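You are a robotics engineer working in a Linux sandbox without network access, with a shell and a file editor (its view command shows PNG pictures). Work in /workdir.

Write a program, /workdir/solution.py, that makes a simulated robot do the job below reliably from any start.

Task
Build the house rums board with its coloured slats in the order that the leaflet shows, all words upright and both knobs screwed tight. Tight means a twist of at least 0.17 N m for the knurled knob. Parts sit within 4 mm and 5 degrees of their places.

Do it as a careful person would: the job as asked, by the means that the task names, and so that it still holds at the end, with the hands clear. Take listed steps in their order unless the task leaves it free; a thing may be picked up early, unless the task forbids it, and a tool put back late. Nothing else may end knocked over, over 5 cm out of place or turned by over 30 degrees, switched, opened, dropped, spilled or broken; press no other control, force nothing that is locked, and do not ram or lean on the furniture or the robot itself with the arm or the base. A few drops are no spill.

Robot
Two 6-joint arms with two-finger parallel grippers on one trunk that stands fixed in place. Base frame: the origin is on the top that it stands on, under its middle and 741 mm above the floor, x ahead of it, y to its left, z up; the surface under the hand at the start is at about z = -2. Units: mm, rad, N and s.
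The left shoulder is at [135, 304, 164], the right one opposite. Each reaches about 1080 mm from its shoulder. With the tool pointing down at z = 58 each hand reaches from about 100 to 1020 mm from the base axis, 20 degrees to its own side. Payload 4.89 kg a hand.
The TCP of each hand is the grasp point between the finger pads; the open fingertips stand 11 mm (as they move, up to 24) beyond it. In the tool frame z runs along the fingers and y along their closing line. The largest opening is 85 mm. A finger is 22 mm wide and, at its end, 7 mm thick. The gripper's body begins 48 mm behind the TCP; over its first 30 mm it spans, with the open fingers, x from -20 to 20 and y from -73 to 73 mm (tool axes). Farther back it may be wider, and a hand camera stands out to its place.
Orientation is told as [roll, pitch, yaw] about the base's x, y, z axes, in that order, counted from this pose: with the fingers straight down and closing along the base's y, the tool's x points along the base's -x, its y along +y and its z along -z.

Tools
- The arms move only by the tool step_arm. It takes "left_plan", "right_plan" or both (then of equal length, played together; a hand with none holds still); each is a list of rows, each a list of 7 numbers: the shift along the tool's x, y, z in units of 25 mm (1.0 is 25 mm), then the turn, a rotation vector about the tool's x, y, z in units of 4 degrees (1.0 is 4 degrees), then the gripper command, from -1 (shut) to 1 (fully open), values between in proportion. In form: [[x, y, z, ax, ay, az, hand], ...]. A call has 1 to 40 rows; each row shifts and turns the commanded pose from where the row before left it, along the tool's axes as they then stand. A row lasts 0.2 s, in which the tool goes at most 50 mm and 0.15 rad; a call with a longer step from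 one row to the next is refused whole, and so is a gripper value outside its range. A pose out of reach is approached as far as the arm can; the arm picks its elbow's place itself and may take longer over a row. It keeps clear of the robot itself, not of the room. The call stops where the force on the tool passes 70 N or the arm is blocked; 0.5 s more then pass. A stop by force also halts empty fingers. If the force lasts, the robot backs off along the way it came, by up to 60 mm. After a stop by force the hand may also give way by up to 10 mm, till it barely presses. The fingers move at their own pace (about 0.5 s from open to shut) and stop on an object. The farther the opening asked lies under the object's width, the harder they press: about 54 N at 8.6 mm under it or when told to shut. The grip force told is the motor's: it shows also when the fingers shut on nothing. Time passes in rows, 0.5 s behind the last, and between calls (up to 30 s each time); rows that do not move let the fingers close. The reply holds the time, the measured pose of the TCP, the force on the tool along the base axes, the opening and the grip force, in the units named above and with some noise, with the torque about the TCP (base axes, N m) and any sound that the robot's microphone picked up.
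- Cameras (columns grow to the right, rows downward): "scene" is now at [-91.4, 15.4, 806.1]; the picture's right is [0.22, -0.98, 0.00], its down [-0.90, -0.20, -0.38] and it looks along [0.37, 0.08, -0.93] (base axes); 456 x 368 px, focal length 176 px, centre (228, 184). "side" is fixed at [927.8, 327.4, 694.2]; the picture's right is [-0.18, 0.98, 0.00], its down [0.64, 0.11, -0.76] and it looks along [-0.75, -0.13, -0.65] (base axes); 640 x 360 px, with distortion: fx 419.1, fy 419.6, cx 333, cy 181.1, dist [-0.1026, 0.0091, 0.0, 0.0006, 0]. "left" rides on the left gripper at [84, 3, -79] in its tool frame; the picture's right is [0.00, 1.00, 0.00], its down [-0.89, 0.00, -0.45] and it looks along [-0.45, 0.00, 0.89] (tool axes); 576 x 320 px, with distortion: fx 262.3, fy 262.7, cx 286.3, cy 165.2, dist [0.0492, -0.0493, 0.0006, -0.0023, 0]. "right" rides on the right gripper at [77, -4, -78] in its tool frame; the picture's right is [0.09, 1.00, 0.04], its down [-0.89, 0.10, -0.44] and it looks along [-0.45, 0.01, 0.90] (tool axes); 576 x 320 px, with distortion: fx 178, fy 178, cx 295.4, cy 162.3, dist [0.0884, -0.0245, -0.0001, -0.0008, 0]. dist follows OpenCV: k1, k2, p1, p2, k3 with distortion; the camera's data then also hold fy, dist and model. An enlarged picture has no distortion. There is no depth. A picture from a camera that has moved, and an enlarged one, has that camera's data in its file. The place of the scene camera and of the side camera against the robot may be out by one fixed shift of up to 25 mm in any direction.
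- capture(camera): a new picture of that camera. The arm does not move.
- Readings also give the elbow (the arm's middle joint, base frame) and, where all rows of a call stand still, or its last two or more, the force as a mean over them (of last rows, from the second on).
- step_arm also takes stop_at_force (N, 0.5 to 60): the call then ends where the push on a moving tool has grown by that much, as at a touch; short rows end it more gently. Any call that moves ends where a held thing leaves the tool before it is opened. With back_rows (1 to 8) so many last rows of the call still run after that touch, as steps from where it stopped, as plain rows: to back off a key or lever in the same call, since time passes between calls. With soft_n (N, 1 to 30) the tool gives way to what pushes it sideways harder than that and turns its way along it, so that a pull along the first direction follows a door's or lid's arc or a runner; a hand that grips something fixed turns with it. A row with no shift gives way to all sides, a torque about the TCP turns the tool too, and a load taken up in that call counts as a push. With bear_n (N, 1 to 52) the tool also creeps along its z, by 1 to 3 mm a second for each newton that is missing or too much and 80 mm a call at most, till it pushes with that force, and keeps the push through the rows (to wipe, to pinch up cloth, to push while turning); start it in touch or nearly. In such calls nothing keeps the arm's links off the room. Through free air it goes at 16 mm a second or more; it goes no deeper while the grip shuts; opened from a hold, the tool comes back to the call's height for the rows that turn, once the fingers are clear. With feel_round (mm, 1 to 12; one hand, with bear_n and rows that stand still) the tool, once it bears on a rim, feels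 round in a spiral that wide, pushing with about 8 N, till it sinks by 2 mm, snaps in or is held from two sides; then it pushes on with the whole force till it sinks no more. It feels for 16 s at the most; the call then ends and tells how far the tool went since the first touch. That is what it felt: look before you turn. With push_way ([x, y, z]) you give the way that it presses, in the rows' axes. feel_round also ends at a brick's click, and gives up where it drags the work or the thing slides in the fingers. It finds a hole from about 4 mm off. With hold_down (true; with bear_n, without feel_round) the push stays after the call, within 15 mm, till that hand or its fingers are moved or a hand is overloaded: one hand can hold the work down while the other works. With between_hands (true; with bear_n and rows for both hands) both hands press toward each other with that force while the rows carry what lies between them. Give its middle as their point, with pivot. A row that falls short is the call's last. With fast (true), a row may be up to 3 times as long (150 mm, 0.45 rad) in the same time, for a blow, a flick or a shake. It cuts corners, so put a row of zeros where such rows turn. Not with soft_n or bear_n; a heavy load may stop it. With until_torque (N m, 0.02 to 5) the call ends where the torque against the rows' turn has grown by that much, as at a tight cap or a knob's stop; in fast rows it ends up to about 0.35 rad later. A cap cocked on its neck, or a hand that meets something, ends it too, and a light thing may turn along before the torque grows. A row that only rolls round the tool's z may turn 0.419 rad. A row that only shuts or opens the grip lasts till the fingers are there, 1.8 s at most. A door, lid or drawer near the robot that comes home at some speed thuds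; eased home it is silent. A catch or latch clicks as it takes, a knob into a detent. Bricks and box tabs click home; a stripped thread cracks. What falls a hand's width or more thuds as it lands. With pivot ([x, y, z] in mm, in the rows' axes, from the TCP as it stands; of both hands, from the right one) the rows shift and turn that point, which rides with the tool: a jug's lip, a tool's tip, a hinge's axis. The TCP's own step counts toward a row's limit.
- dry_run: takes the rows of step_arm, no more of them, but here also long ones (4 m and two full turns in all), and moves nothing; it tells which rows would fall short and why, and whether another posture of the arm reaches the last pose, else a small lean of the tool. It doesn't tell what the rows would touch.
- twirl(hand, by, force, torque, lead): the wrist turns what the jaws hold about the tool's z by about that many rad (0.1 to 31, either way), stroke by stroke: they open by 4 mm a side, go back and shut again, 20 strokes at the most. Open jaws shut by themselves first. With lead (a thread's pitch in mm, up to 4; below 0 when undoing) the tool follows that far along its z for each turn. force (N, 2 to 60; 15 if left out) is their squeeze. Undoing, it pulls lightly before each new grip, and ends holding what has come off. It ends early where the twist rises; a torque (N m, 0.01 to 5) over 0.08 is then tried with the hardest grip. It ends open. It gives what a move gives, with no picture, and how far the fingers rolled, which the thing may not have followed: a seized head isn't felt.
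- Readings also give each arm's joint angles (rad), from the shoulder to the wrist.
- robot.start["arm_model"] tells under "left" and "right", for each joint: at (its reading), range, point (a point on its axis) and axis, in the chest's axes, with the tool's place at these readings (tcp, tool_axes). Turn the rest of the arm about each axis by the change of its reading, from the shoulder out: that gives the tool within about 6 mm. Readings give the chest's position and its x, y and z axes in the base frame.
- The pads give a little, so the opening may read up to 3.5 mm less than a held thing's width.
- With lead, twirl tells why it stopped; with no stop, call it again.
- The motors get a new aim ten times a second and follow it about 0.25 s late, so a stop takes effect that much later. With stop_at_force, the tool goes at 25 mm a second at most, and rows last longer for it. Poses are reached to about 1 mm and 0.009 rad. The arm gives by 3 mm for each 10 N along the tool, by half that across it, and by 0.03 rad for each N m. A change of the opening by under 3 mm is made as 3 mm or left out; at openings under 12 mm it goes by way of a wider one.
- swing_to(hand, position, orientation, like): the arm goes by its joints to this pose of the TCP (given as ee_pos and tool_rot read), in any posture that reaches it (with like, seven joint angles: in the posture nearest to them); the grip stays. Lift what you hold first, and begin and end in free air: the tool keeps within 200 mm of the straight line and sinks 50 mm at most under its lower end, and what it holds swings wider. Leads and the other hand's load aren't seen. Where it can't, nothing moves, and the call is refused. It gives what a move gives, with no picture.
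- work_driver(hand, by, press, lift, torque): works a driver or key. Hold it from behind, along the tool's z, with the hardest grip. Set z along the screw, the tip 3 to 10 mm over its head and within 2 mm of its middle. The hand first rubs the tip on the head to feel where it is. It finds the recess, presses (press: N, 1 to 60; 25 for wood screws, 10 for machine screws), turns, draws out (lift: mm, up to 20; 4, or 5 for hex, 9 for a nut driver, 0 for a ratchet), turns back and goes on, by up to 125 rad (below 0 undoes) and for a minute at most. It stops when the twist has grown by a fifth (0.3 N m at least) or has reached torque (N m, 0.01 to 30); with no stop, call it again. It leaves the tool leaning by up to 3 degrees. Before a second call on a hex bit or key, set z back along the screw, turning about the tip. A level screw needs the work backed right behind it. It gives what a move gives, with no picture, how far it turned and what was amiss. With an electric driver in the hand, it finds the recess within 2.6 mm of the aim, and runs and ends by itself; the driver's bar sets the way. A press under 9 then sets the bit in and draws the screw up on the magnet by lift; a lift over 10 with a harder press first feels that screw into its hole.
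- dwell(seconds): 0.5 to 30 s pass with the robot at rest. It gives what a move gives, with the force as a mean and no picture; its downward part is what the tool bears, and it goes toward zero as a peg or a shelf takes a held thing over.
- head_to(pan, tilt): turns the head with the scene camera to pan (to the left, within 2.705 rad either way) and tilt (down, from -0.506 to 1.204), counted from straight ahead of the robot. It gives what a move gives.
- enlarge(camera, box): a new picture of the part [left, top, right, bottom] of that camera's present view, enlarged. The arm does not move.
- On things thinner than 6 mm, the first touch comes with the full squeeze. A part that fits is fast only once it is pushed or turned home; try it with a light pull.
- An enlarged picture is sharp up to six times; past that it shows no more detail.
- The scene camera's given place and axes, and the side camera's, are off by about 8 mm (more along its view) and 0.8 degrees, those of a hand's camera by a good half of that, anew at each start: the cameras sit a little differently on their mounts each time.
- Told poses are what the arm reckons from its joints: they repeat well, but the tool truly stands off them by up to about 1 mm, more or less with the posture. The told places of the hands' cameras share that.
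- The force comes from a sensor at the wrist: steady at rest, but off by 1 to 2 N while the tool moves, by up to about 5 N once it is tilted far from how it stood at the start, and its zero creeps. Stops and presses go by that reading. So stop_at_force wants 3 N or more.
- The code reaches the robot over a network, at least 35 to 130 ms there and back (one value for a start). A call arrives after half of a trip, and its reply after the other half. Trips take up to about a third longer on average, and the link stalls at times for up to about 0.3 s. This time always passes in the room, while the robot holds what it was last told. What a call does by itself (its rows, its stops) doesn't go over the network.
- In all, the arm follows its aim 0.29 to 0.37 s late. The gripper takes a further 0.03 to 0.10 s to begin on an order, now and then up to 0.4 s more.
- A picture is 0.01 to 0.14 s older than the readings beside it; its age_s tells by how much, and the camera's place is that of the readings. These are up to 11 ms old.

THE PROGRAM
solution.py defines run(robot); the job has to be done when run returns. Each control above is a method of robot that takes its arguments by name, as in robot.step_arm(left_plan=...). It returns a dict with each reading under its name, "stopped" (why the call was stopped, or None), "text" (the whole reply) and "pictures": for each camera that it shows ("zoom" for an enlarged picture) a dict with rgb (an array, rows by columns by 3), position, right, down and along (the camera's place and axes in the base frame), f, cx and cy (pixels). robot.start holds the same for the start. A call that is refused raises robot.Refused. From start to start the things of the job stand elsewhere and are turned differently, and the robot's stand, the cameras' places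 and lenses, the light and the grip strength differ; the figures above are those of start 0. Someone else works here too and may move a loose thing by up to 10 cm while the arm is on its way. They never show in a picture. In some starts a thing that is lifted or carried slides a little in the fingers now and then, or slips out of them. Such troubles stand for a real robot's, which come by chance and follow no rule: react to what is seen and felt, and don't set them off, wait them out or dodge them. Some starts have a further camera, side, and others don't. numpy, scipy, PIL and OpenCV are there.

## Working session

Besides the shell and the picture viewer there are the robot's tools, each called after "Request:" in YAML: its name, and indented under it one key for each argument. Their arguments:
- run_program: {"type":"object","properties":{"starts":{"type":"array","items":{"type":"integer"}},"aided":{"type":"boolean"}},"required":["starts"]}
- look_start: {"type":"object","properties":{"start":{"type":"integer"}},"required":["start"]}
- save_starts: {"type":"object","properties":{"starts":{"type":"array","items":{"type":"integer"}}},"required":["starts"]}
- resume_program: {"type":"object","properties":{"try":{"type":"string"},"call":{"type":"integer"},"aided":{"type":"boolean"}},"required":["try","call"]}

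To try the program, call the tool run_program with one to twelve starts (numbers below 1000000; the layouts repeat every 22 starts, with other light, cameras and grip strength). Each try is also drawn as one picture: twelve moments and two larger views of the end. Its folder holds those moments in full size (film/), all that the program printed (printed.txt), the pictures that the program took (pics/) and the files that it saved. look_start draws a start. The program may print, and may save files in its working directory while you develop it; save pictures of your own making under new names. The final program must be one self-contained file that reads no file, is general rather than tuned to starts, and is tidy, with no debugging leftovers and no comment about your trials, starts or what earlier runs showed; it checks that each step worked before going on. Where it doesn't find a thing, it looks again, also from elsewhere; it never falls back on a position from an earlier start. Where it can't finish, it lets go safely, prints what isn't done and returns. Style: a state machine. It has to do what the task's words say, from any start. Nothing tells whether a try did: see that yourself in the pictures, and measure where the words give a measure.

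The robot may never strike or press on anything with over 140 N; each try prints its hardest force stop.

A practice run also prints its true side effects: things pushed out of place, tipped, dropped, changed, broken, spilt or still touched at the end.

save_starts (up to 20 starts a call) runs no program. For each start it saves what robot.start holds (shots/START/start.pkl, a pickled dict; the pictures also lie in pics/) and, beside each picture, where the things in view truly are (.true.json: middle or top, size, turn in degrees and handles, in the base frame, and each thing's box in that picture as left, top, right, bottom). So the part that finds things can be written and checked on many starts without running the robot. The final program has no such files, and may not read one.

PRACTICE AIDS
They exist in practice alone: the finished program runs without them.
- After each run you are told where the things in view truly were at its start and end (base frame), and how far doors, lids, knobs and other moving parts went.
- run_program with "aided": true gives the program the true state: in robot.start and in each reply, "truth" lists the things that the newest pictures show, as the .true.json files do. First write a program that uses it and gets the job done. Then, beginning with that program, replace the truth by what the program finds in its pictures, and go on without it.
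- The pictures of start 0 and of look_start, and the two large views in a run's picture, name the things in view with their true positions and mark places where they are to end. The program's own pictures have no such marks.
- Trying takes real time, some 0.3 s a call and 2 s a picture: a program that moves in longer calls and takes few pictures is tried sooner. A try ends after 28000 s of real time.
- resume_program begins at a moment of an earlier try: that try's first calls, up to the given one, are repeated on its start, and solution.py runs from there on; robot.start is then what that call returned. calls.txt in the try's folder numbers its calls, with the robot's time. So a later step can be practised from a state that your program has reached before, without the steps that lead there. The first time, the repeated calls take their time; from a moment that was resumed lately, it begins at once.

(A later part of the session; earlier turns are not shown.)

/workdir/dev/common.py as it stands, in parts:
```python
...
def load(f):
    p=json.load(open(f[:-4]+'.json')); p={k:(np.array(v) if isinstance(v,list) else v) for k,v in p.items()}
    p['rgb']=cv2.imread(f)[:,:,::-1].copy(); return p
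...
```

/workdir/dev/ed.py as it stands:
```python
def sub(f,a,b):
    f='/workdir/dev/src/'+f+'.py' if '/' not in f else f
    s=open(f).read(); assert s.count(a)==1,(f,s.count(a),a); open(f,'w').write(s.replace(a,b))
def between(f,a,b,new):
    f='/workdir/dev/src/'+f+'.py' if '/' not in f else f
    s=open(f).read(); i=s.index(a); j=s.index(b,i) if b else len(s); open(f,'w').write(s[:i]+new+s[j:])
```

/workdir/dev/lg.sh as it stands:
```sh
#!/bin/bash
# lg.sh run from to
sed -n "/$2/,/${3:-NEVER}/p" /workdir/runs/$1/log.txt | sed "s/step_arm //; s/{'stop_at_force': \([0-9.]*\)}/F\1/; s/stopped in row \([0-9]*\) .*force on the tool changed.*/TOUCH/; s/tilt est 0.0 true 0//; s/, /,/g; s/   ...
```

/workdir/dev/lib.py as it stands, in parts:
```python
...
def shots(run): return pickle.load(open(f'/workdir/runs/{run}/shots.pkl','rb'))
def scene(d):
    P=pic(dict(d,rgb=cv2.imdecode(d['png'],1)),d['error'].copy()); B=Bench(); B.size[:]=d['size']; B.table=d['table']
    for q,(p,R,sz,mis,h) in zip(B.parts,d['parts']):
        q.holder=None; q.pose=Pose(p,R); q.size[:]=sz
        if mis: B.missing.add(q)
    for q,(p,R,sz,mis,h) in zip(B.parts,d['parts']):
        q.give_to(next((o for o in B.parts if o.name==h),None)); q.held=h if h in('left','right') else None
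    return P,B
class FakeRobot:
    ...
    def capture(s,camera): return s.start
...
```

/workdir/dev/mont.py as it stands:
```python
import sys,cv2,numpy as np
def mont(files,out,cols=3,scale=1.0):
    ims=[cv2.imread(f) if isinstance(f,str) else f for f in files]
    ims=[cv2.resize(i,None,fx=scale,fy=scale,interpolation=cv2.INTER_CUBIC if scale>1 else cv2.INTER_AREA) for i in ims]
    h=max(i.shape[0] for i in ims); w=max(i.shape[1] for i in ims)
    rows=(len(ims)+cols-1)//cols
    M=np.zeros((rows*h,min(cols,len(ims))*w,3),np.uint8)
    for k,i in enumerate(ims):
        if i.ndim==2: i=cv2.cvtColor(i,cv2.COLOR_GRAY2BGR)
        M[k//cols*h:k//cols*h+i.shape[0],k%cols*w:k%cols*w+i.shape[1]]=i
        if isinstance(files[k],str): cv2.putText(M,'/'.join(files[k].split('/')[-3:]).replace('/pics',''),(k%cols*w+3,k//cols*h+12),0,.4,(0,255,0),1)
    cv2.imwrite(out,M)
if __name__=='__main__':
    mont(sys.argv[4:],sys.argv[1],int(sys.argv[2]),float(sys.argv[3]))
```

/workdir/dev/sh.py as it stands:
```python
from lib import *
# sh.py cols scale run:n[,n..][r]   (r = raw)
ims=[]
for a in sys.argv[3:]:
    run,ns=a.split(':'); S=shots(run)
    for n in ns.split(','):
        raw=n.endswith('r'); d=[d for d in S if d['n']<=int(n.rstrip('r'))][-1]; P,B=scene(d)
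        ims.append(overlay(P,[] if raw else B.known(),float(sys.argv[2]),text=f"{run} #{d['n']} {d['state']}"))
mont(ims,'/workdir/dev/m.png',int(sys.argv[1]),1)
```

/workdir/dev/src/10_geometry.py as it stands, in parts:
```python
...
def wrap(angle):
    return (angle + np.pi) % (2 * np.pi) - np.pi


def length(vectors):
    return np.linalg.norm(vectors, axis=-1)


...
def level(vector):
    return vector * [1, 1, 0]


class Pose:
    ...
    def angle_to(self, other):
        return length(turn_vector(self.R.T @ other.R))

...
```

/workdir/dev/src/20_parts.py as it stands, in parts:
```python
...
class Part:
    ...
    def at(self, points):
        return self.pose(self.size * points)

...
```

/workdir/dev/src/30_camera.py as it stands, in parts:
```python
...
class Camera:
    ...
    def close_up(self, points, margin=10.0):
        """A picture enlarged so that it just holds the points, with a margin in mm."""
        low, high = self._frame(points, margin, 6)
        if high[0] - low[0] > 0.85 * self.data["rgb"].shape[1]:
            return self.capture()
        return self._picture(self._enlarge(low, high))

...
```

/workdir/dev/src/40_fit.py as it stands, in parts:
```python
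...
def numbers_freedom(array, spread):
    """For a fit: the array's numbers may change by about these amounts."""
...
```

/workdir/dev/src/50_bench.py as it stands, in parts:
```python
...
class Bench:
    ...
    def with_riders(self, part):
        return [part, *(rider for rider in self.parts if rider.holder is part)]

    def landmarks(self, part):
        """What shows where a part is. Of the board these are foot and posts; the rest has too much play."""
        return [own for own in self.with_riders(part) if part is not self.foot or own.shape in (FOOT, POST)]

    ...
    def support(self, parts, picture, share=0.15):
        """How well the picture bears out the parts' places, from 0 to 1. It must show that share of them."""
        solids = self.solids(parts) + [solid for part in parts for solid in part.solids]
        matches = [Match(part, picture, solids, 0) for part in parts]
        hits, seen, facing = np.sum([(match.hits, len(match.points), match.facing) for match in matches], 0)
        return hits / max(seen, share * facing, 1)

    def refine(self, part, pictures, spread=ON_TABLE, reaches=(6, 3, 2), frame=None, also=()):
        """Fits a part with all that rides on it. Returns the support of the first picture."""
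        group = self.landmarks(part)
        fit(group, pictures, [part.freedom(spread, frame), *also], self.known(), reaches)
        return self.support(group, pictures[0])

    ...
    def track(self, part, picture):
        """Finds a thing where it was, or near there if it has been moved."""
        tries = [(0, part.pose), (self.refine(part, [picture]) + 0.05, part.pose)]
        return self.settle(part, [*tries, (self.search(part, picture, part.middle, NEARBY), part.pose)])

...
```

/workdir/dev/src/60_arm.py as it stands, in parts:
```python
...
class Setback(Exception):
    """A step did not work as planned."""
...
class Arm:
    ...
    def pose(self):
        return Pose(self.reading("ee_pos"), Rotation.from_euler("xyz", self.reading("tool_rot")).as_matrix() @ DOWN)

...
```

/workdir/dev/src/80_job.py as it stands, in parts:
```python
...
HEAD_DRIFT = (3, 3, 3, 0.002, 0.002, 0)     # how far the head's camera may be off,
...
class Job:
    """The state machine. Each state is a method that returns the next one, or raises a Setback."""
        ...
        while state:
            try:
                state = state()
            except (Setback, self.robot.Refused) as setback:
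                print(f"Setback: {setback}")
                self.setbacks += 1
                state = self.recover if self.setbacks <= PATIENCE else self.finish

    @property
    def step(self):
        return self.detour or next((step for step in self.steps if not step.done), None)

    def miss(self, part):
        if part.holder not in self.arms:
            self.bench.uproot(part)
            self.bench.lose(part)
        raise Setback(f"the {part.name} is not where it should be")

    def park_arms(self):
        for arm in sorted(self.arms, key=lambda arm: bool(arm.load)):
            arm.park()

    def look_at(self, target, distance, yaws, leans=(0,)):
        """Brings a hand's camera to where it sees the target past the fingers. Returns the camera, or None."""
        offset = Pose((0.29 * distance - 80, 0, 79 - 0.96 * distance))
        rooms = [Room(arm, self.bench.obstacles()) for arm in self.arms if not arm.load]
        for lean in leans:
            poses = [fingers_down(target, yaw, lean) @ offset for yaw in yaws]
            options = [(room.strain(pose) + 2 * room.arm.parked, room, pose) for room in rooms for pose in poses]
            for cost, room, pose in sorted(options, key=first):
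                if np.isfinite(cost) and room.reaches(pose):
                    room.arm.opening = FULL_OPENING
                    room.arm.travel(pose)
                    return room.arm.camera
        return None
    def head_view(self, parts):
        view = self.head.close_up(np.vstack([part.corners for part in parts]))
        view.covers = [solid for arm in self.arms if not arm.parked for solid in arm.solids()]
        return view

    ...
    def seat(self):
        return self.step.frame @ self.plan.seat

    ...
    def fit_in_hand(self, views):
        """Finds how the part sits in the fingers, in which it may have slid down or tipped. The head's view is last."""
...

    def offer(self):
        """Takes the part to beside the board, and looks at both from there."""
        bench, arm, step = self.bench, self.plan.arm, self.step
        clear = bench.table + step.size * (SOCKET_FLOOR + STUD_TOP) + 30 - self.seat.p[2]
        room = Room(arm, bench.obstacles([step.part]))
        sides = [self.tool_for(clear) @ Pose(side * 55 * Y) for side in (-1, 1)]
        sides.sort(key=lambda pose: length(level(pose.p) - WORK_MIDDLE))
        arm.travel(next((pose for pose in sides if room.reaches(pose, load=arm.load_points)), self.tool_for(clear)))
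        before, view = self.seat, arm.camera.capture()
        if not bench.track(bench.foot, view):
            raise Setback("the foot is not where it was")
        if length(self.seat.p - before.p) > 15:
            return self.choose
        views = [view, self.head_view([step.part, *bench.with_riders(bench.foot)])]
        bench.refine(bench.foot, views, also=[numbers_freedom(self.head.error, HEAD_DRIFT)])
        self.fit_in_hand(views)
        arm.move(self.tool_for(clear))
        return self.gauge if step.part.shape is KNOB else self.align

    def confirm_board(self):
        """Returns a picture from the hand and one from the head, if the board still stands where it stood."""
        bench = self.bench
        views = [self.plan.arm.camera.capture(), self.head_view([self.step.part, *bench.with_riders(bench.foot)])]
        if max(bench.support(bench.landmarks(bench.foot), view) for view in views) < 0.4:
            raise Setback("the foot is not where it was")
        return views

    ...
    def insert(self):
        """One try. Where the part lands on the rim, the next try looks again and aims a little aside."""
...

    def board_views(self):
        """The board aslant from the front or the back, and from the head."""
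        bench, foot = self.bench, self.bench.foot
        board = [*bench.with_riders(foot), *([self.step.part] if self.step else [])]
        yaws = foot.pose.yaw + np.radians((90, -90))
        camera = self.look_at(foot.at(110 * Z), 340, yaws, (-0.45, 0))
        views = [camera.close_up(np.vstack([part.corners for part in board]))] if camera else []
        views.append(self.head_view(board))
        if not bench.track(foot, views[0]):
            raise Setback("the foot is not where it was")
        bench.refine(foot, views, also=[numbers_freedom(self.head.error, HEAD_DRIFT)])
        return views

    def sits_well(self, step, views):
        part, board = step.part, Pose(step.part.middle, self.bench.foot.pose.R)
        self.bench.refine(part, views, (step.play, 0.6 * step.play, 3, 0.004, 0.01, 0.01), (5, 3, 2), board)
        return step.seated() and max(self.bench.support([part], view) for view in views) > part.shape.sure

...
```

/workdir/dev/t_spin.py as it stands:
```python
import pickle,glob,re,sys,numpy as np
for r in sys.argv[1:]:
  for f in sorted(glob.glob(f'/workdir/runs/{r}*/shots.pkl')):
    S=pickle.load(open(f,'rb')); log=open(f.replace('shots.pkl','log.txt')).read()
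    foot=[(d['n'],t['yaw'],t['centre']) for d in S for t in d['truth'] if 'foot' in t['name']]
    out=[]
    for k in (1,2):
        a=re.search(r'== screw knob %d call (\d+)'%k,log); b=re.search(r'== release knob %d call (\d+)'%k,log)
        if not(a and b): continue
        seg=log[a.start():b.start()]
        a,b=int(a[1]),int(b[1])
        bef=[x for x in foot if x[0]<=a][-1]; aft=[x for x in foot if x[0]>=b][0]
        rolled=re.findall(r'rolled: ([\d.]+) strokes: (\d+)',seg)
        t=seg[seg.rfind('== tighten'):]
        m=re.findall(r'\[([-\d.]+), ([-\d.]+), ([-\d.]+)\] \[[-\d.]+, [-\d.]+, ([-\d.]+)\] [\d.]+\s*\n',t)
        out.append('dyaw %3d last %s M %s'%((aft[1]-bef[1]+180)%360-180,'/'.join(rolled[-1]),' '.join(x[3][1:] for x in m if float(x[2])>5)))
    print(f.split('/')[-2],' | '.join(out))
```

Request:
run_program:
  starts: [75,76,77,79,80,81,82,83,85,86,87,96]
  aided: true

```text
start 75: the program ran to its end; ended at 987 s after 433 calls; force stops 0; side effects: none; picture: runs/039_start75/film.png
truly, at the start (base frame, mm): board foot middle [358.0, 0.0, 13.0], turned 77.0 degrees; grooved post middle [339.0, -280.0, 107.0], turned 132.0 degrees; grooved post middle [389.0, -235.0, 107.0], turned -48.0 degrees; banana slat middle [217.0, 220.0, 14.0], turned 81.0 degrees; coffee slat middle [135.0, 233.0, 14.0], turned -99.0 degrees; coconut slat middle [94.0, 239.0, 14.0], turned -99.0 degrees; mint slat middle [53.0, 246.0, 14.0], turned 81.0 degrees; hibiscus slat middle [176.0, 226.0, 14.0], turned -99.0 degrees; title rail middle [167.0, 7.0, 7.0], turned -46.0 degrees; knurled knob middle [121.0, -243.0, 2.0], turned -10.0 degrees; knurled knob middle [356.0, -160.0, 2.0], turned -149.0 degrees; post block middle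 [364.0, -258.0, 10.0], turned -48.0 degrees; leaflet middle [621.0, 0.0, 118.0], turned -84.0 degrees
truly, at the end (base frame, mm): board foot middle [357.0, 0.0, 13.0], turned 76.0 degrees; grooved post middle [337.0, -78.0, 107.0], turned 76.0 degrees; grooved post middle [376.0, 78.0, 107.0], turned -105.0 degrees; banana slat middle [356.0, -1.0, 47.0], turned 76.0 degrees; coffee slat middle [357.0, 1.0, 75.0], turned -104.0 degrees; coconut slat middle [357.0, 1.0, 103.0], turned -104.0 degrees; mint slat middle [357.0, 0.0, 131.0], turned 76.0 degrees; hibiscus slat middle [357.0, 1.0, 159.0], turned -104.0 degrees; title rail middle [357.0, 0.0, 190.0], turned -104.0 degrees; knurled knob middle [336.0, -81.0, 213.0], turned 38.0 degrees; knurled knob middle [378.0, 82.0, 213.0], turned -157.0 degrees
slat 4 table; The board is built.
calls 433 t 987 real 1505 cpu 117

start 76: the program ran to its end; ended at 955 s after 405 calls; force stops 0; side effects: none; picture: runs/039_start76/film.png
truly, at the start (base frame, mm): board foot middle [387.0, -94.0, 13.0], turned -137.0 degrees; grooved post middle [414.0, -416.0, 114.0], turned -58.0 degrees; grooved post middle [477.0, -380.0, 114.0], turned -60.0 degrees; mint slat middle [386.0, 185.0, 14.0], turned -97.0 degrees; hibiscus slat middle [211.0, 207.0, 14.0], turned -97.0 degrees; coconut slat middle [343.0, 190.0, 14.0], turned -97.0 degrees; banana slat middle [299.0, 196.0, 14.0], turned -97.0 degrees; coffee slat middle [255.0, 201.0, 14.0], turned 83.0 degrees; title rail middle [92.0, -159.0, 7.0], turned -124.0 degrees; knurled knob middle [234.0, -94.0, 2.0], turned 168.0 degrees; knurled knob middle [341.0, -255.0, 2.0], turned 13.0 degrees; post block middle [445.0, -398.0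, 10.0], turned -60.0 degrees; leaflet middle [665.0, -65.0, 129.0], turned -89.0 degrees; slat block middle [299.0, 196.0, 0.0], turned -97.0 degrees
truly, at the end (base frame, mm): board foot middle [387.0, -94.0, 13.0], turned -137.0 degrees; grooved post middle [324.0, -152.0, 114.0], turned 42.0 degrees; grooved post middle [450.0, -35.0, 114.0], turned -138.0 degrees; mint slat middle [387.0, -94.0, 50.0], turned 43.0 degrees; hibiscus slat middle [387.0, -94.0, 80.0], turned -137.0 degrees; coconut slat middle [386.0, -95.0, 110.0], turned 43.0 degrees; banana slat middle [388.0, -93.0, 140.0], turned -137.0 degrees; coffee slat middle [387.0, -94.0, 170.0], turned 43.0 degrees; title rail middle [386.0, -94.0, 202.0], turned -137.0 degrees; knurled knob middle [321.0, -155.0, 227.0], turned 53.0 degrees; knurled knob middle [453.0, -33.0, 227.0], turned 166.0 degrees
The board is built.
calls 405 t 955 real 1488 cpu 102

start 77: the program ran to its end; ended at 1016 s after 449 calls; force stops 0; side effects: none; picture: runs/039_start77/film.png
truly, at the start (base frame, mm): board foot middle [286.0, 76.0, 14.0], turned -177.0 degrees; grooved post middle [223.0, -247.0, 113.0], turned 90.0 degrees; grooved post middle [295.0, -247.0, 113.0], turned -90.0 degrees; coffee slat middle [122.0, 250.0, 15.0], turned -74.0 degrees; hibiscus slat middle [164.0, 262.0, 15.0], turned 106.0 degrees; coconut slat middle [249.0, 286.0, 15.0], turned 106.0 degrees; mint slat middle [80.0, 238.0, 15.0], turned 106.0 degrees; banana slat middle [206.0, 274.0, 15.0], turned -74.0 degrees; title rail middle [159.0, -83.0, 8.0], turned 161.0 degrees; knurled knob middle [231.0, -152.0, 2.0], turned -103.0 degrees; knurled knob middle [106.0, -206.0, 2.0],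 turned 148.0 degrees; leaflet middle [551.0, -3.0, 130.0], turned -84.0 degrees; slat block middle [164.0, 262.0, 1.0], turned -74.0 degrees
truly, at the end (base frame, mm): board foot middle [286.0, 77.0, 14.0], turned -178.0 degrees; grooved post middle [201.0, 73.0, 113.0], turned 2.0 degrees; grooved post middle [371.0, 81.0, 113.0], turned -178.0 degrees; coffee slat middle [285.0, 77.0, 49.0], turned -177.0 degrees; hibiscus slat middle [285.0, 77.0, 79.0], turned 2.0 degrees; coconut slat middle [287.0, 77.0, 109.0], turned 3.0 degrees; mint slat middle [284.0, 76.0, 139.0], turned -177.0 degrees; banana slat middle [285.0, 76.0, 169.0], turned -177.0 degrees; title rail middle [286.0, 77.0, 201.0], turned -178.0 degrees; knurled knob middle [374.0, 81.0, 225.0], turned 159.0 degrees; knurled knob middle [197.0, 73.0, 225.0], turned 46.0 degrees
slat 4 table; 387 grasp knob 2 Setback: the knob has moved
The board is built.
calls 449 t 1016 real 1578 cpu 123

start 79: the program ran to its end; ended at 1093 s after 492 calls; force stops 0; side effects: none; picture: runs/039_start79/film.png
truly, at the start (base frame, mm): board foot middle [250.0, 52.0, 19.0], turned -88.0 degrees; grooved post middle [334.0, -143.0, 120.0], turned 56.0 degrees; grooved post middle [395.0, -184.0, 120.0], turned -124.0 degrees; hibiscus slat middle [224.0, 416.0, 20.0], turned 71.0 degrees; mint slat middle [182.0, 430.0, 20.0], turned 71.0 degrees; banana slat middle [267.0, 402.0, 20.0], turned 71.0 degrees; coconut slat middle [309.0, 388.0, 20.0], turned 71.0 degrees; coffee slat middle [351.0, 373.0, 20.0], turned 71.0 degrees; title rail middle [393.0, 69.0, 13.0], turned 61.0 degrees; knurled knob middle [125.0, -194.0, 8.0], turned -138.0 degrees; knurled knob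 middle [156.0, 56.0, 8.0], turned 99.0 degrees; leaflet middle [645.0, 57.0, 127.0], turned -86.0 degrees; post block middle [364.0, -164.0, 16.0], turned -124.0 degrees
truly, at the end (base frame, mm): board foot middle [250.0, 52.0, 19.0], turned -88.0 degrees; grooved post middle [253.0, -34.0, 120.0], turned 91.0 degrees; grooved post middle [248.0, 139.0, 120.0], turned -89.0 degrees; hibiscus slat middle [251.0, 53.0, 56.0], turned -88.0 degrees; mint slat middle [251.0, 52.0, 86.0], turned -88.0 degrees; banana slat middle [251.0, 53.0, 116.0], turned -88.0 degrees; coconut slat middle [251.0, 52.0, 146.0], turned -88.0 degrees; coffee slat middle [251.0, 52.0, 177.0], turned -88.0 degrees; title rail middle [250.0, 52.0, 209.0], turned 91.0 degrees; knurled knob middle [248.0, 143.0, 234.0], turned -106.0 degrees; knurled knob middle [253.0, -38.0, 234.0], turned 10.0 degrees
slat 1 other hand; slat 2 other hand; slat 3 other hand; knob 1 table; The board is built.
calls 492 t 1093 real 1634 cpu 126

start 80: the program ran to its end; ended at 1064 s after 451 calls; force stops 0; side effects: none; picture: runs/039_start80/film.png
truly, at the start (base frame, mm): board foot middle [365.0, 153.0, 15.0], turned -139.0 degrees; grooved post middle [242.0, -140.0, 110.0], turned 64.0 degrees; grooved post middle [304.0, -169.0, 110.0], turned -116.0 degrees; mint slat middle [438.0, 419.0, 15.0], turned 65.0 degrees; hibiscus slat middle [324.0, 472.0, 15.0], turned -115.0 degrees; coconut slat middle [400.0, 437.0, 15.0], turned 65.0 degrees; banana slat middle [476.0, 401.0, 15.0], turned 65.0 degrees; coffee slat middle [362.0, 454.0, 15.0], turned -115.0 degrees; title rail middle [100.0, 205.0, 9.0], turned -112.0 degrees; knurled knob middle [504.0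, -88.0, 4.0], turned -116.0 degrees; knurled knob middle [457.0, -27.0, 4.0], turned 40.0 degrees; leaflet middle [658.0, 12.0, 138.0], turned -95.0 degrees; slat block middle [400.0, 437.0, 2.0], turned -115.0 degrees; post block middle [273.0, -155.0, 12.0], turned -116.0 degrees
truly, at the end (base frame, mm): board foot middle [365.0, 154.0, 15.0], turned -139.0 degrees; grooved post middle [427.0, 207.0, 110.0], turned -140.0 degrees; grooved post middle [304.0, 100.0, 110.0], turned 40.0 degrees; mint slat middle [364.0, 153.0, 49.0], turned 41.0 degrees; hibiscus slat middle [365.0, 153.0, 77.0], turned -139.0 degrees; coconut slat middle [365.0, 153.0, 106.0], turned 41.0 degrees; banana slat middle [366.0, 154.0, 135.0], turned 41.0 degrees; coffee slat middle [365.0, 153.0, 163.0], turned -139.0 degrees; title rail middle [365.0, 154.0, 194.0], turned -139.0 degrees; knurled knob middle [431.0, 210.0, 217.0], turned 171.0 degrees; knurled knob middle [301.0, 97.0, 218.0], turned 25.0 degrees
76 offer post 1 Setback: the right arm: stopped in row 25 (right hand): the held thing left the tool; the commanded pose is now the measured one
DROP post from [278.  33. 373.] [([242.0, -140.0, 110.0], 64.0, 0), ([284.0, 13.0, 102.0], 11.0, 0)]
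The board is built.
calls 451 t 1064 real 1590 cpu 131

start 81: the program ran to its end; ended at 857 s after 403 calls; force stops 0; side effects: none; picture: runs/039_start81/film.png
truly, at the start (base frame, mm): board foot middle [376.0, 24.0, 14.0], turned -98.0 degrees; grooved post middle [361.0, -252.0, 109.0], turned 98.0 degrees; grooved post middle [429.0, -242.0, 109.0], turned -82.0 degrees; hibiscus slat middle [500.0, 295.0, 15.0], turned 96.0 degrees; coffee slat middle [334.0, 279.0, 15.0], turned 96.0 degrees; coconut slat middle [458.0, 291.0, 15.0], turned 96.0 degrees; banana slat middle [375.0, 283.0, 15.0], turned 96.0 degrees; mint slat middle [417.0, 287.0, 15.0], turned 96.0 degrees; title rail middle [201.0, -72.0, 8.0], turned 78.0 degrees; knurled knob middle [440.0, -60.0, 3.0], turned -173.0 degrees; knurled knob middle [376.0, -152.0, 3.0], turned -162.0 degrees; leaflet middle [663.0, -129.0, 120.0], turned -92.0 degrees; slat block middle [417.0, 287.0, 2.0], turned -84.0 degrees; post block middle [395.0, -247.0, 11.0], turned -82.0 degrees
truly, at the end (base frame, mm): board foot middle [376.0, 24.0, 14.0], turned -98.0 degrees; grooved post middle [364.0, -56.0, 109.0], turned 81.0 degrees; grooved post middle [388.0, 104.0, 109.0], turned -99.0 degrees; hibiscus slat middle [377.0, 26.0, 48.0], turned 82.0 degrees; coffee slat middle [376.0, 23.0, 77.0], turned 82.0 degrees; coconut slat middle [376.0, 23.0, 105.0], turned 82.0 degrees; banana slat middle [376.0, 23.0, 133.0], turned 82.0 degrees; mint slat middle [376.0, 24.0, 162.0], turned 82.0 degrees; title rail middle [376.0, 24.0, 192.0], turned 82.0 degrees; knurled knob middle [364.0, -60.0, 216.0], turned -117.0 degrees; knurled knob middle [388.0, 107.0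, 216.0], turned -9.0 degrees
The board is built.
calls 403 t 857 real 1327 cpu 104

start 82: the program ran to its end; ended at 1074 s after 484 calls; force stops 0; side effects: none; picture: runs/039_start82/film.png
truly, at the start (base frame, mm): board foot middle [379.0, -124.0, 20.0], turned -101.0 degrees; grooved post middle [421.0, -348.0, 122.0], turned 62.0 degrees; grooved post middle [486.0, -383.0, 122.0], turned -118.0 degrees; banana slat middle [193.0, 154.0, 21.0], turned 116.0 degrees; coffee slat middle [314.0, 214.0, 21.0], turned -64.0 degrees; coconut slat middle [153.0, 134.0, 21.0], turned -64.0 degrees; hibiscus slat middle [233.0, 174.0, 21.0], turned -64.0 degrees; mint slat middle [274.0, 194.0, 21.0], turned -64.0 degrees; title rail middle [253.0, -278.0, 14.0], turned 95.0 degrees; knurled knob middle [197.0, -60.0, 8.0], turned 48.0 degrees; knurled knob middle [114.0, -241.0, 8.0], turned -31.0 degrees; post block middle [454.0, -365.0, 17.0], turned -118.0 degrees; leaflet middle [664.0, -95.0, 137.0], turned -88.0 degrees; slat block middle [233.0, 174.0, 7.0], turned -64.0 degrees
truly, at the end (base frame, mm): board foot middle [379.0, -124.0, 20.0], turned -101.0 degrees; grooved post middle [397.0, -38.0, 122.0], turned -102.0 degrees; grooved post middle [362.0, -210.0, 122.0], turned 78.0 degrees; banana slat middle [379.0, -125.0, 57.0], turned 78.0 degrees; coffee slat middle [379.0, -123.0, 88.0], turned -101.0 degrees; coconut slat middle [379.0, -123.0, 118.0], turned -101.0 degrees; hibiscus slat middle [379.0, -124.0, 149.0], turned -101.0 degrees; mint slat middle [379.0, -125.0, 180.0], turned -101.0 degrees; title rail middle [378.0, -124.0, 213.0], turned 79.0 degrees; knurled knob middle [361.0, -214.0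, 238.0], turned 70.0 degrees; knurled knob middle [398.0, -34.0, 238.0], turned 138.0 degrees
255 grasp slat 5 Setback: the right arm: stopped in row 6 (right hand): the held thing left the tool; the commanded pose is now the measured one
DROP slat from [274. 194.  57.] []
314 offer rail Setback: the left arm: stopped in row 11 (left hand): the held thing left the tool; the commanded pose is now the measured one
DROP rail from [ 310. -162.  300.] [([284.0, -205.0, 14.0], 76.0, 0)]
rail table; The board is built.
calls 484 t 1074 real 1639 cpu 153

start 83: the program ran to its end; ended at 995 s after 525 calls; force stops 0; side effects: none; picture: runs/039_start83/film.png
truly, at the start (base frame, mm): board foot middle [337.0, 99.0, 13.0], turned -158.0 degrees; grooved post middle [263.0, -118.0, 107.0], turned 89.0 degrees; grooved post middle [331.0, -120.0, 107.0], turned 91.0 degrees; mint slat middle [288.0, 357.0, 14.0], turned -100.0 degrees; hibiscus slat middle [247.0, 364.0, 14.0], turned -100.0 degrees; coffee slat middle [369.0, 342.0, 14.0], turned 80.0 degrees; banana slat middle [329.0, 349.0, 14.0], turned 80.0 degrees; coconut slat middle [410.0, 334.0, 14.0], turned 80.0 degrees; title rail middle [92.0, 108.0, 7.0], turned -83.0 degrees; knurled knob middle [400.0, -92.0, 2.0], turned -59.0 degrees; knurled knob middle [135.0, -86.0, 2.0], turned -61.0 degrees; leaflet middle [613.0, 242.0, 131.0], turned -88.0 degrees; slat block middle [329.0, 349.0, 1.0], turned -100.0 degrees; post block middle [297.0, -119.0, 10.0], turned -91.0 degrees
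truly, at the end (base frame, mm): board foot middle [337.0, 99.0, 13.0], turned -158.0 degrees; grooved post middle [412.0, 129.0, 107.0], turned -159.0 degrees; grooved post middle [262.0, 69.0, 107.0], turned 21.0 degrees; mint slat middle [336.0, 99.0, 47.0], turned -158.0 degrees; hibiscus slat middle [337.0, 99.0, 75.0], turned 22.0 degrees; coffee slat middle [337.0, 99.0, 103.0], turned 22.0 degrees; banana slat middle [336.0, 98.0, 132.0], turned 22.0 degrees; coconut slat middle [336.0, 98.0, 160.0], turned 22.0 degrees; title rail middle [337.0, 99.0, 190.0], turned 22.0 degrees; knurled knob middle [416.0, 130.0, 213.0], turned -42.0 degrees; knurled knob middle [258.0, 68.0, 213.0], turned -136.0 degrees
379 insert rail Setback: the rail does not go in
rail table; The board is built.
calls 525 t 995 real 1500 cpu 127

start 85: the program ran to its end; ended at 1225 s after 508 calls; force stops 0; side effects: none; picture: runs/039_start85/film.png
truly, at the start (base frame, mm): board foot middle [350.0, -138.0, 13.0], turned 121.0 degrees; grooved post middle [315.0, -372.0, 115.0], turned 110.0 degrees; grooved post middle [384.0, -346.0, 115.0], turned -70.0 degrees; hibiscus slat middle [145.0, 144.0, 14.0], turned 93.0 degrees; mint slat middle [280.0, 151.0, 14.0], turned 93.0 degrees; banana slat middle [325.0, 153.0, 14.0], turned 93.0 degrees; coconut slat middle [190.0, 146.0, 14.0], turned -87.0 degrees; coffee slat middle [235.0, 149.0, 14.0], turned -87.0 degrees; title rail middle [186.0, -141.0, 7.0], turned -84.0 degrees; knurled knob middle [117.0, -238.0, 1.0], turned 21.0 degrees; knurled knob middle [199.0, -417.0, 1.0], turned -12.0 degrees; leaflet middle [622.0, -156.0, 118.0], turned -91.0 degrees; post block middle [349.0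, -359.0, 10.0], turned -70.0 degrees
truly, at the end (base frame, mm): board foot middle [350.0, -138.0, 13.0], turned 121.0 degrees; grooved post middle [306.0, -63.0, 115.0], turned -60.0 degrees; grooved post middle [395.0, -213.0, 115.0], turned 120.0 degrees; hibiscus slat middle [350.0, -136.0, 50.0], turned -59.0 degrees; mint slat middle [350.0, -138.0, 80.0], turned -59.0 degrees; banana slat middle [350.0, -137.0, 111.0], turned 121.0 degrees; coconut slat middle [349.0, -137.0, 141.0], turned 121.0 degrees; coffee slat middle [350.0, -138.0, 172.0], turned 121.0 degrees; title rail middle [351.0, -138.0, 204.0], turned -59.0 degrees; knurled knob middle [304.0, -59.0, 230.0], turned 87.0 degrees; knurled knob middle [397.0, -216.0, 230.0], turned 49.0 degrees
knob 2 table; 394 grasp knob 2 Setback: the left arm: stopped in row 6 (left hand): the held thing left the tool; the commanded pose is now the measured one
DROP knob from [ 160. -140.   35.] [([303.0, -59.0, 230.0], 86.0, 0), ([209.0, -138.0, 1.0], 101.0, 180)]
knob 2 table; knob 2 table; The board is built.
calls 508 t 1225 real 1709 cpu 145

start 86: the program ran to its end; ended at 878 s after 415 calls; force stops 0; side effects: none; picture: runs/039_start86/film.png
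truly, at the start (base frame, mm): board foot middle [212.0, -18.0, 15.0], turned -90.0 degrees; grooved post middle [185.0, -223.0, 111.0], turned 97.0 degrees; grooved post middle [254.0, -215.0, 111.0], turned -83.0 degrees; mint slat middle [312.0, 314.0, 16.0], turned -48.0 degrees; coffee slat middle [281.0, 286.0, 16.0], turned -48.0 degrees; coconut slat middle [375.0, 372.0, 16.0], turned 132.0 degrees; banana slat middle [343.0, 343.0, 16.0], turned -48.0 degrees; hibiscus slat middle [250.0, 257.0, 16.0], turned -48.0 degrees; title rail middle [4.0, 173.0, 9.0], turned 71.0 degrees; knurled knob middle [367.0, -242.0, 4.0], turned -124.0 degrees; knurled knob middle [91.0, 9.0, 4.0], turned 127.0 degrees; leaflet middle [551.0, 26.0, 129.0], turned -100.0 degrees; slat block middle [312.0, 314.0, 3.0], turned -48.0 degrees; post block middle [220.0, -219.0, 12.0], turned -83.0 degrees
truly, at the end (base frame, mm): board foot middle [212.0, -19.0, 15.0], turned -90.0 degrees; grooved post middle [212.0, 64.0, 111.0], turned -91.0 degrees; grooved post middle [213.0, -101.0, 111.0], turned 89.0 degrees; mint slat middle [212.0, -18.0, 50.0], turned -90.0 degrees; coffee slat middle [212.0, -18.0, 78.0], turned -90.0 degrees; coconut slat middle [212.0, -18.0, 107.0], turned 90.0 degrees; banana slat middle [212.0, -18.0, 136.0], turned -90.0 degrees; hibiscus slat middle [212.0, -18.0, 165.0], turned -90.0 degrees; title rail middle [213.0, -18.0, 196.0], turned -89.0 degrees; knurled knob middle [213.0, 68.0, 220.0], turned -72.0 degrees; knurled knob middle [213.0, -105.0, 219.0], turned -151.0 degrees
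The board is built.
calls 415 t 878 real 1329 cpu 104

start 87: the program ran to its end; ended at 902 s after 409 calls; force stops 0; side effects: none; picture: runs/039_start87/film.png
truly, at the start (base frame, mm): board foot middle [288.0, 62.0, 13.0], turned 81.0 degrees; grooved post middle [251.0, -156.0, 109.0], turned 110.0 degrees; grooved post middle [316.0, -131.0, 109.0], turned -70.0 degrees; hibiscus slat middle [492.0, 355.0, 14.0], turned -94.0 degrees; mint slat middle [535.0, 353.0, 14.0], turned -94.0 degrees; banana slat middle [408.0, 361.0, 14.0], turned -94.0 degrees; coconut slat middle [365.0, 363.0, 14.0], turned -94.0 degrees; coffee slat middle [450.0, 358.0, 14.0], turned 86.0 degrees; title rail middle [464.0, 118.0, 8.0], turned -82.0 degrees; knurled knob middle [152.0, 19.0, 2.0], turned -96.0 degrees; knurled knob middle [386.0, -28.0, 2.0], turned 46.0 degrees; leaflet middle [671.0, 60.0, 116.0], turned -91.0 degrees; slat block middle [450.0, 358.0, 1.0], turned -94.0 degrees; post block middle [284.0, -144.0, 10.0], turned -70.0 degrees
truly, at the end (base frame, mm): board foot middle [288.0, 63.0, 13.0], turned 80.0 degrees; grooved post middle [273.0, -18.0, 109.0], turned 79.0 degrees; grooved post middle [303.0, 144.0, 109.0], turned -101.0 degrees; hibiscus slat middle [288.0, 63.0, 48.0], turned 79.0 degrees; mint slat middle [288.0, 64.0, 77.0], turned 80.0 degrees; banana slat middle [288.0, 63.0, 106.0], turned 80.0 degrees; coconut slat middle [288.0, 63.0, 134.0], turned 80.0 degrees; coffee slat middle [288.0, 64.0, 163.0], turned -100.0 degrees; title rail middle [287.0, 62.0, 194.0], turned -100.0 degrees; knurled knob middle [272.0, -22.0, 218.0], turned 86.0 degrees; knurled knob middle [303.0, 148.0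, 218.0], turned -101.0 degrees
The board is built.
calls 409 t 902 real 1369 cpu 103

start 96: the program ran to its end; ended at 926 s after 424 calls; force stops 0; side effects: none; picture: runs/039_start96/film.png
truly, at the start (base frame, mm): board foot middle [421.0, 142.0, 19.0], turned -120.0 degrees; grooved post middle [213.0, -94.0, 116.0], turned 75.0 degrees; grooved post middle [281.0, -112.0, 116.0], turned -105.0 degrees; coffee slat middle [386.0, 393.0, 20.0], turned 62.0 degrees; coconut slat middle [424.0, 373.0, 20.0], turned -118.0 degrees; mint slat middle [272.0, 454.0, 20.0], turned 62.0 degrees; hibiscus slat middle [310.0, 434.0, 20.0], turned 62.0 degrees; banana slat middle [348.0, 413.0, 20.0], turned -118.0 degrees; title rail middle [200.0, 134.0, 13.0], turned -77.0 degrees; knurled knob middle [369.0, -37.0, 8.0], turned 1.0 degrees; knurled knob middle [382.0, -215.0, 8.0], turned 58.0 degrees; slat block middle [348.0, 413.0, 6.0], turned -118.0 degrees; leaflet middle [673.0, 148.0, 133.0], turned -98.0 degrees; post block middle [247.0, -103.0, 16.0], turned -105.0 degrees
truly, at the end (base frame, mm): board foot middle [421.0, 142.0, 19.0], turned -120.0 degrees; grooved post middle [462.0, 214.0, 116.0], turned -121.0 degrees; grooved post middle [379.0, 70.0, 116.0], turned 59.0 degrees; coffee slat middle [420.0, 141.0, 54.0], turned 60.0 degrees; coconut slat middle [421.0, 143.0, 83.0], turned -120.0 degrees; mint slat middle [421.0, 144.0, 112.0], turned -120.0 degrees; hibiscus slat middle [420.0, 142.0, 142.0], turned 60.0 degrees; banana slat middle [420.0, 142.0, 171.0], turned -120.0 degrees; title rail middle [420.0, 142.0, 202.0], turned -120.0 degrees; knurled knob middle [464.0, 218.0, 226.0], turned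 50.0 degrees; knurled knob middle [377.0, 67.0, 226.0], turned 161.0 degrees
slat 3 other hand; The board is built.
calls 424 t 926 real 1421 cpu 105
```

```bash
cd /workdir; python3 dev/t_spin.py 039 | sed 's/last [0-9./]* //g'; W=170 bash dev/lg.sh 039_start83 "== grasp rail" "== recover" | grep -v "confirm\|search\|==" | head -36
```

```text
039_start75 dyaw  -1 M .0 .15 .11 .21 .27 .35 .37 | dyaw   0 M .04 .14 .26 .35 .34
039_start76 dyaw   0 M 0.01 .35 .46 | dyaw   0 M .0 .26 .32 .54
039_start77 dyaw   1 M .0 .3 .43 | dyaw  -1 M .04 .07 .17 .25 .32 .47
039_start79 dyaw   0 M .01 .3 .42 | dyaw   0 M .01 .23 .37 .26 .44
039_start80 dyaw   0 M 0.01 .27 .11 .32 .39 | dyaw   0 M 0.04 .16 .19 .29 .36
039_start81 dyaw   0 M .04 .24 .37 .41 | dyaw   0 M .01 .14 .2 .29 .37
039_start82 dyaw   0 M .03 .26 .25 .11 .22 .38 | dyaw   0 M 0.01 .1 .16 .25 .39 .48
039_start83 dyaw   0 M 0.07 .25 .37 .51 | dyaw   0 M 0.01 .23 .37 .49
039_start85 dyaw   0 M 0.03 .29 .39 | dyaw   0 M 0.02 .28 .39 .49
039_start86 dyaw   0 M 0.05 .19 .39 .36 | dyaw   0 M 0.05 .14 .2 .28 .36 .43
039_start87 dyaw   0 M .02 .07 .12 .18 .19 .25 .31 .4 | dyaw   0 M .0 .29 .36
039_start96 dyaw   0 M 0.02 .22 .3 .43 | dyaw   0 M .01 .12 .18 .26 .43
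 #284 l F5 [92.5,105.7,21.6] [-0.003,0.264,-1.452] [-0.3,-0.9,0.4] [0.09,-0.06,-0.02] 44.6
 refine rail 0.85 moved [-0.3 0. 0.] [0. 0. -0.] ERR [-1.1 0.3 -0.1] yaw -0.3 titl
 refine rail 0.84 moved [0.1 -0. 0.] [0. 0. -0.] ERR [-1. 0.2 -0.1] yaw -0.3 titl
 #287 l [92.2,105.6,21.8] [0.004,0.262,-1.45] [-0.4,-0.6,0.5] [0.04,-0.08,-0.02] 24.4
 #288 l [92.0,106.0,57.8] [0.004,0.262,-1.45] [-0.2,-0.5,-1.3] [0.05,-0.03,-0.02] 24.4
 #290 l [360.3,51.3,273.5] [-0.002,0.26,0.376] [0.3,-0.6,-0.3] [0.13,0.0,-0.02] 24.4
 refine foot 0.59 moved [-0.2 -3.5 0.] [0. 0. -2.3] ERR [0.2 -2. -0.4] yaw -2.6 boar
 refine foot 0.59 moved [0. -0.1 0.] [0. 0. -0.1] ERR [0.2 -2.2 -0.4] yaw -2.8 boar
 inhand rail ['0.89','0.77'] moved [0.2 0. 2.2] [0. -0.5 -0.1] ERR [0.6 0.9 1.8] yaw 0.4 tilt est 0.6 true 0 titl
 #293 l [340.6,98.2,270.3] [-0.004,0.27,0.335] [0.5,-0.6,-0.5] [0.12,0.02,-0.03] 24.4
 #294 l F5 [341.4,98.2,246.4] [-0.004,0.27,0.335] [0.2,-0.7,-0.3] [0.14,-0.02,-0.02] 24.4
 refine foot 0.20 moved [-1.2 1.5 0.] [0. 0. 0.] ERR [-1. -0.7 -0.4] yaw -2.8 boar
 inhand rail ['0.90','0.90','0.30'] moved [-0.2 -0.3 -2.5] [0.1 0.3 0.] ERR [0.4 0.6 0.2] yaw 0.2 tilt est 0.3 true 1 titl
 #298 l F5 [339.5,99.3,246.9] [-0.004,0.27,0.335] [0.6,-1.0,-0.7] [0.17,0.03,-0.04] 24.4
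 #299 l F4 [339.4,99.1,245.0] [-0.003,0.267,0.335] [-0.3,-0.7,0.7] [0.17,-0.16,-0.02] 24.4 TOUCH
 #300 l [339.4,99.1,249.1] [-0.003,0.269,0.335] [0.0,-0.9,-0.8] [0.14,-0.02,-0.04] 24.4
 #301 l F5 [339.5,100.1,250.1] [-0.004,0.27,0.335] [0.3,-0.8,-0.8] [0.14,0.01,-0.04] 24.4
 refine foot 0.18 moved [-0.5 0.4 0.] [0. 0. 0.] ERR [-1.5 -0.3 -0.4] yaw -2.8 boar
 inhand rail ['0.90','0.89','0.25'] moved [-0. 0.1 -0.4] [-0.1 -0. -0.1] ERR [0.4 0.6 0.5] yaw 0.1 tilt est 0.4 true 1 titl
 #305 l F5 [339.2,100.1,246.1] [-0.004,0.27,0.335] [-0.2,-0.9,-0.8] [0.15,-0.06,-0.03] 24.4
 #306 l F4 [339.3,99.6,244.7] [-0.002,0.265,0.335] [0.1,-0.7,-0.4] [0.14,-0.05,-0.03] 24.4 TOUCH
 #307 l [339.4,99.4,248.4] [-0.002,0.265,0.335] [0.4,-0.4,-0.8] [0.1,0.02,-0.02] 24.4
 #308 l F5 [338.4,99.4,250.1] [-0.002,0.265,0.335] [0.1,-0.5,-0.8] [0.1,-0.02,-0.03] 24.4
 refine foot 0.19 moved [-0.4 0. 0.] [0. 0. 0.] ERR [-1.9 -0.3 -0.4] yaw -2.8 boar
 inhand rail ['0.89','0.90','0.19'] moved [-0.1 -0. 0.3] [-0.1 0.3 0.] ERR [0.2 0. 0.7] yaw 0.0 tilt est 0.3 true 1 titl
 #312 l F5 [336.3,98.8,246.3] [0.0,0.267,0.335] [0.3,-0.4,-0.6] [0.1,0.0,-0.03] 24.4
 #313 l F4 [336.9,98.9,244.4] [0.0,0.26,0.335] [0.1,-0.8,1.9] [0.21,-0.19,-0.03] 24.4 TOUCH
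 #314 l [336.7,98.7,247.9] [-0.005,0.272,0.335] [0.3,-0.6,-0.7] [0.11,0.01,-0.03] 24.4
 #315 l F5 [338.8,99.7,249.6] [-0.005,0.272,0.335] [-0.2,-0.9,-1.0] [0.16,-0.05,-0.03] 24.4
 refine foot 0.19 moved [-0.2 -0.1 0.] [0. 0. 0.] ERR [-2.1 -0.4 -0.4] yaw -2.8 boar
 inhand rail ['0.90','0.89','0.18'] moved [0. -0.1 -0.] [-0.1 -0.1 0.] ERR [0.6 0. 0.2] yaw 0.1 tilt est 0.7 true 1 titl
 #319 l F5 [340.4,100.7,246.6] [-0.005,0.272,0.335] [-0.1,-0.9,-0.4] [0.15,-0.07,-0.03] 24.4
 #320 l F4 [340.4,100.7,244.8] [-0.006,0.266,0.335] [0.2,-0.8,-0.3] [0.14,-0.02,-0.03] 24.4 TOUCH
 #321 l [340.5,100.7,249.0] [-0.003,0.274,0.335] [0.3,-0.3,-0.6] [0.09,0.02,-0.03] 24.4
 #322 l F5 [338.5,99.4,249.4] [-0.002,0.274,0.335] [0.2,-0.5,-0.3] [0.11,-0.03,-0.04] 24.4
 refine foot 0.19 moved [0.1 0. 0.] [0. 0. 0.] ERR [-2. -0.3 -0.4] yaw -2.8 boar
```

```bash
cd /workdir/dev && python3 sh.py 3 0.8 039_start83:291,292,297; grep -h -A4 "== offer" ../runs/03[279]*/log.txt | grep "refine foot" | awk '{for(i=1;i<=NF;i++) if($i=="yaw") y=$(i+1); y=y<0?-y:y; print (y>1.5?">1.5":y>1?">1":y>0.6?">0.6":"ok")}' | sort | uniq -c; grep -A4 "== offer rail" ../runs/039_start83/log.txt | head -5 | cut -c1-140;  grep -B4 "== locate rail" ../runs/039_start83/log.txt | head -4 | cut -c1-140
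```

```text
    114 >0.6
     10 >1
      3 >1.5
    599 ok
== offer rail call 288 t 453
   #290 step_arm l  [360.3, 51.3, 273.5] [-0.002, 0.26, 0.376] [0.3, -0.6, -0.3] [0.13, 0.0, -0.02] 24.4
   refine foot 0.59 moved [-0.2 -3.5  0. ] [ 0.   0.  -2.3] ERR [ 0.2 -2.  -0.4] yaw -2.6 tilt est 0.0 true 0 boar
   search foot 0.37 moved [-0. -0.  0.] [ 0.  0. -0.] ERR [ 0.2 -2.1 -0.4] yaw -2.7 tilt est 0.0 true 0 boar
   refine foot 0.59 moved [ 0.  -0.1  0. ] [ 0.   0.  -0.1] ERR [ 0.2 -2.2 -0.4] yaw -2.8 tilt est 0.0 true 0 boar
   refine foot 0.72 moved [0.6 0.6 0. ] [ 0.  0. -0.] ERR [ 0.3  1.4 -0.4] yaw -0.4 tilt est 0.0 true 0 boar
   search foot 0.72 moved [-0.  0.  0.] [0. 0. 0.] ERR [ 0.3  1.4 -0.4] yaw -0.4 tilt est 0.0 true 0 boar
   refine foot 0.72 moved [0. 0. 0.] [0. 0. 0.] ERR [ 0.3  1.4 -0.4] yaw -0.4 tilt est 0.0 true 0 boar
   refine slat 0.92 moved [-0.3 -0.1 -0.5] [-0.  -0.  -0.1] ERR [ 0.9  0.9 -0.5] yaw -0.5 tilt est 0.0 true 0 coco
```

View /workdir/dev/m.png

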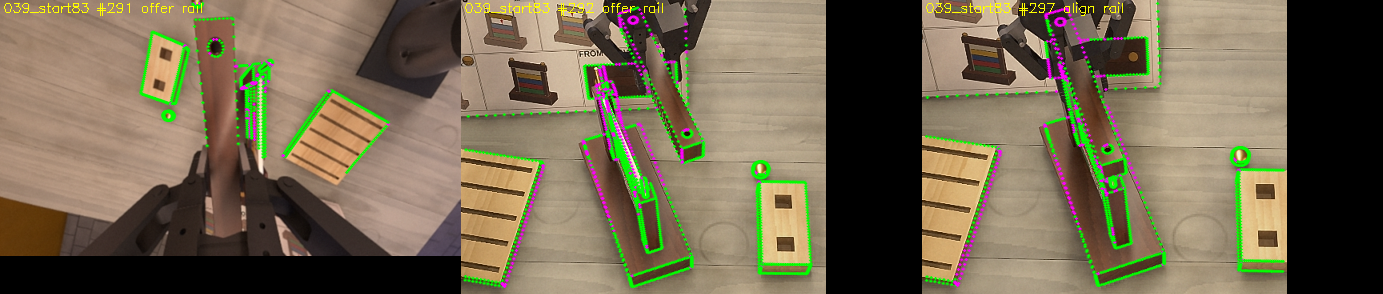

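```bash
cd /workdir && cat > /tmp/e.py <<'E'
import sys; sys.path.insert(0,'/workdir/dev')
from ed import *
F='80_job'
sub(F,'''        before, view = self.seat, arm.camera.capture()
        if not bench.track(bench.foot, view):
            raise Setback("the foot is not where it was")
        if length(self.seat.p - before.p) > 15:
            return self.choose
        views = [view, self.head_view([step.part, *bench.with_riders(bench.foot)])]
        bench.refine(bench.foot, views, also=[numbers_freedom(self.head.error, HEAD_DRIFT)])
        self.fit_in_hand(views)
''','''        before, views = self.seat, [arm.camera.capture(), self.head_view(self.board)]
        self.track_foot(views)
        if length(self.seat.p - before.p) + 50 * self.seat.angle_to(before) > 15:
            return self.choose
        self.fit_in_hand(views)
''')
sub(F,'''    def offer(self):
''','''    @property
    def board(self):
        """The foot with what is on it, and the part that comes next."""
        return [*self.bench.with_riders(self.bench.foot), *([self.step.part] if self.step else [])]

    def track_foot(self, views):
        """One view may show too little of the foot. So what it suggests is weighed against where the foot was."""
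        bench, foot, tries = self.bench, self.bench.foot, []
        before = foot.pose
        if not bench.track(foot, views[0]):
            raise Setback("the foot is not where it was")
        for foot.pose in before, foot.pose:
            bench.refine(foot, views)
            tries.append((sum(bench.support(bench.landmarks(foot), view) for view in views), foot.pose))
        foot.pose = max(tries, key=first)[1]
        bench.refine(foot, views, also=[numbers_freedom(self.head.error, HEAD_DRIFT)])

    def offer(self):
''')
sub(F,"self.head_view([self.step.part, *bench.with_riders(bench.foot)])]","self.head_view(self.board)]")
between(F,'''    def board_views(self):''','''    def sits_well''','''    def board_views(self):
        """The board aslant from the front or the back, and from the head."""
        foot = self.bench.foot
        camera = self.look_at(foot.at(110 * Z), 340, foot.pose.yaw + np.radians((90, -90)), (-0.45, 0))
        views = [camera.close_up(np.vstack([part.corners for part in self.board]))] if camera else []
        views.append(self.head_view(self.board))
        self.track_foot(views)
        return views

''')
E
python3 /tmp/e.py; cd dev; cat > t_of.py <<'E'
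from lib import *
import os
from types import SimpleNamespace as NS
res=[]
for f in sorted(glob.glob('/workdir/runs/03[79]*/shots.pkl'))[int(sys.argv[1])::2]:
    S=pickle.load(open(f,'rb')); run=f.split('/')[-2]
    for a,b in zip(S,S[1:]):
        if not(a['state'].startswith('offer') and b['state']==a['state'] and b['cam']=='scene' and a['cam']!='scene'): continue
        if not any(k in a['state'] for k in ('rail','slat 2','slat 5','post 2')): continue
        t=[t for t in b['truth'] if 'foot' in t['name']]
        if not t: continue
        t=t[0]; out=[]
        for mode in 0,1:
            Pa,B=scene(a); Pb,_=scene(b); J=Job.__new__(Job); J.bench=B; J.head=NS(error=Pb.error)
            if mode: J.track_foot([Pa,Pb])
            else: B.track(B.foot,Pa); B.refine(B.foot,[Pa,Pb],also=[numbers_freedom(Pb.error,HEAD_DRIFT)])
            out+=[length(level(B.foot.middle-t['centre'])),abs(np.degrees(wrap(2*(B.foot.pose.yaw-np.radians(t['yaw'])))/2))]
        res.append(out)
        if max(out[1],out[3])>0.9 or max(out[0],out[2])>2.2: print(run,a['state'],np.round(out,1),flush=True)
print(len(res),np.sqrt(np.mean(np.square(res),0)))
E
export OMP_NUM_THREADS=1; (timeout 560 python3 t_of.py 0 > /tmp/a.out 2>&1 &); timeout 560 python3 t_of.py 1; sleep 10; cat /tmp/a.out
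```

```text
037_start46 offer post 2 [2.7 0.1 2.7 0.1]
037_start66 offer rail [2.5 1.4 0.6 0.7]
037_start72 offer post 2 [2.3 0.  2.3 0. ]
037_start8 offer post 2 [3.  0.5 3.  0.5]
037_start8 offer rail [2.4 0.7 2.4 0.7]
039_start83 offer rail [2.1 2.7 1.6 0.3]
50 [1.14 0.61 1.06 0.44]
039_start85 offer post 2 [2.9 0.2 2.8 0.2]
48 [1.04 0.31 1.04 0.31]
```

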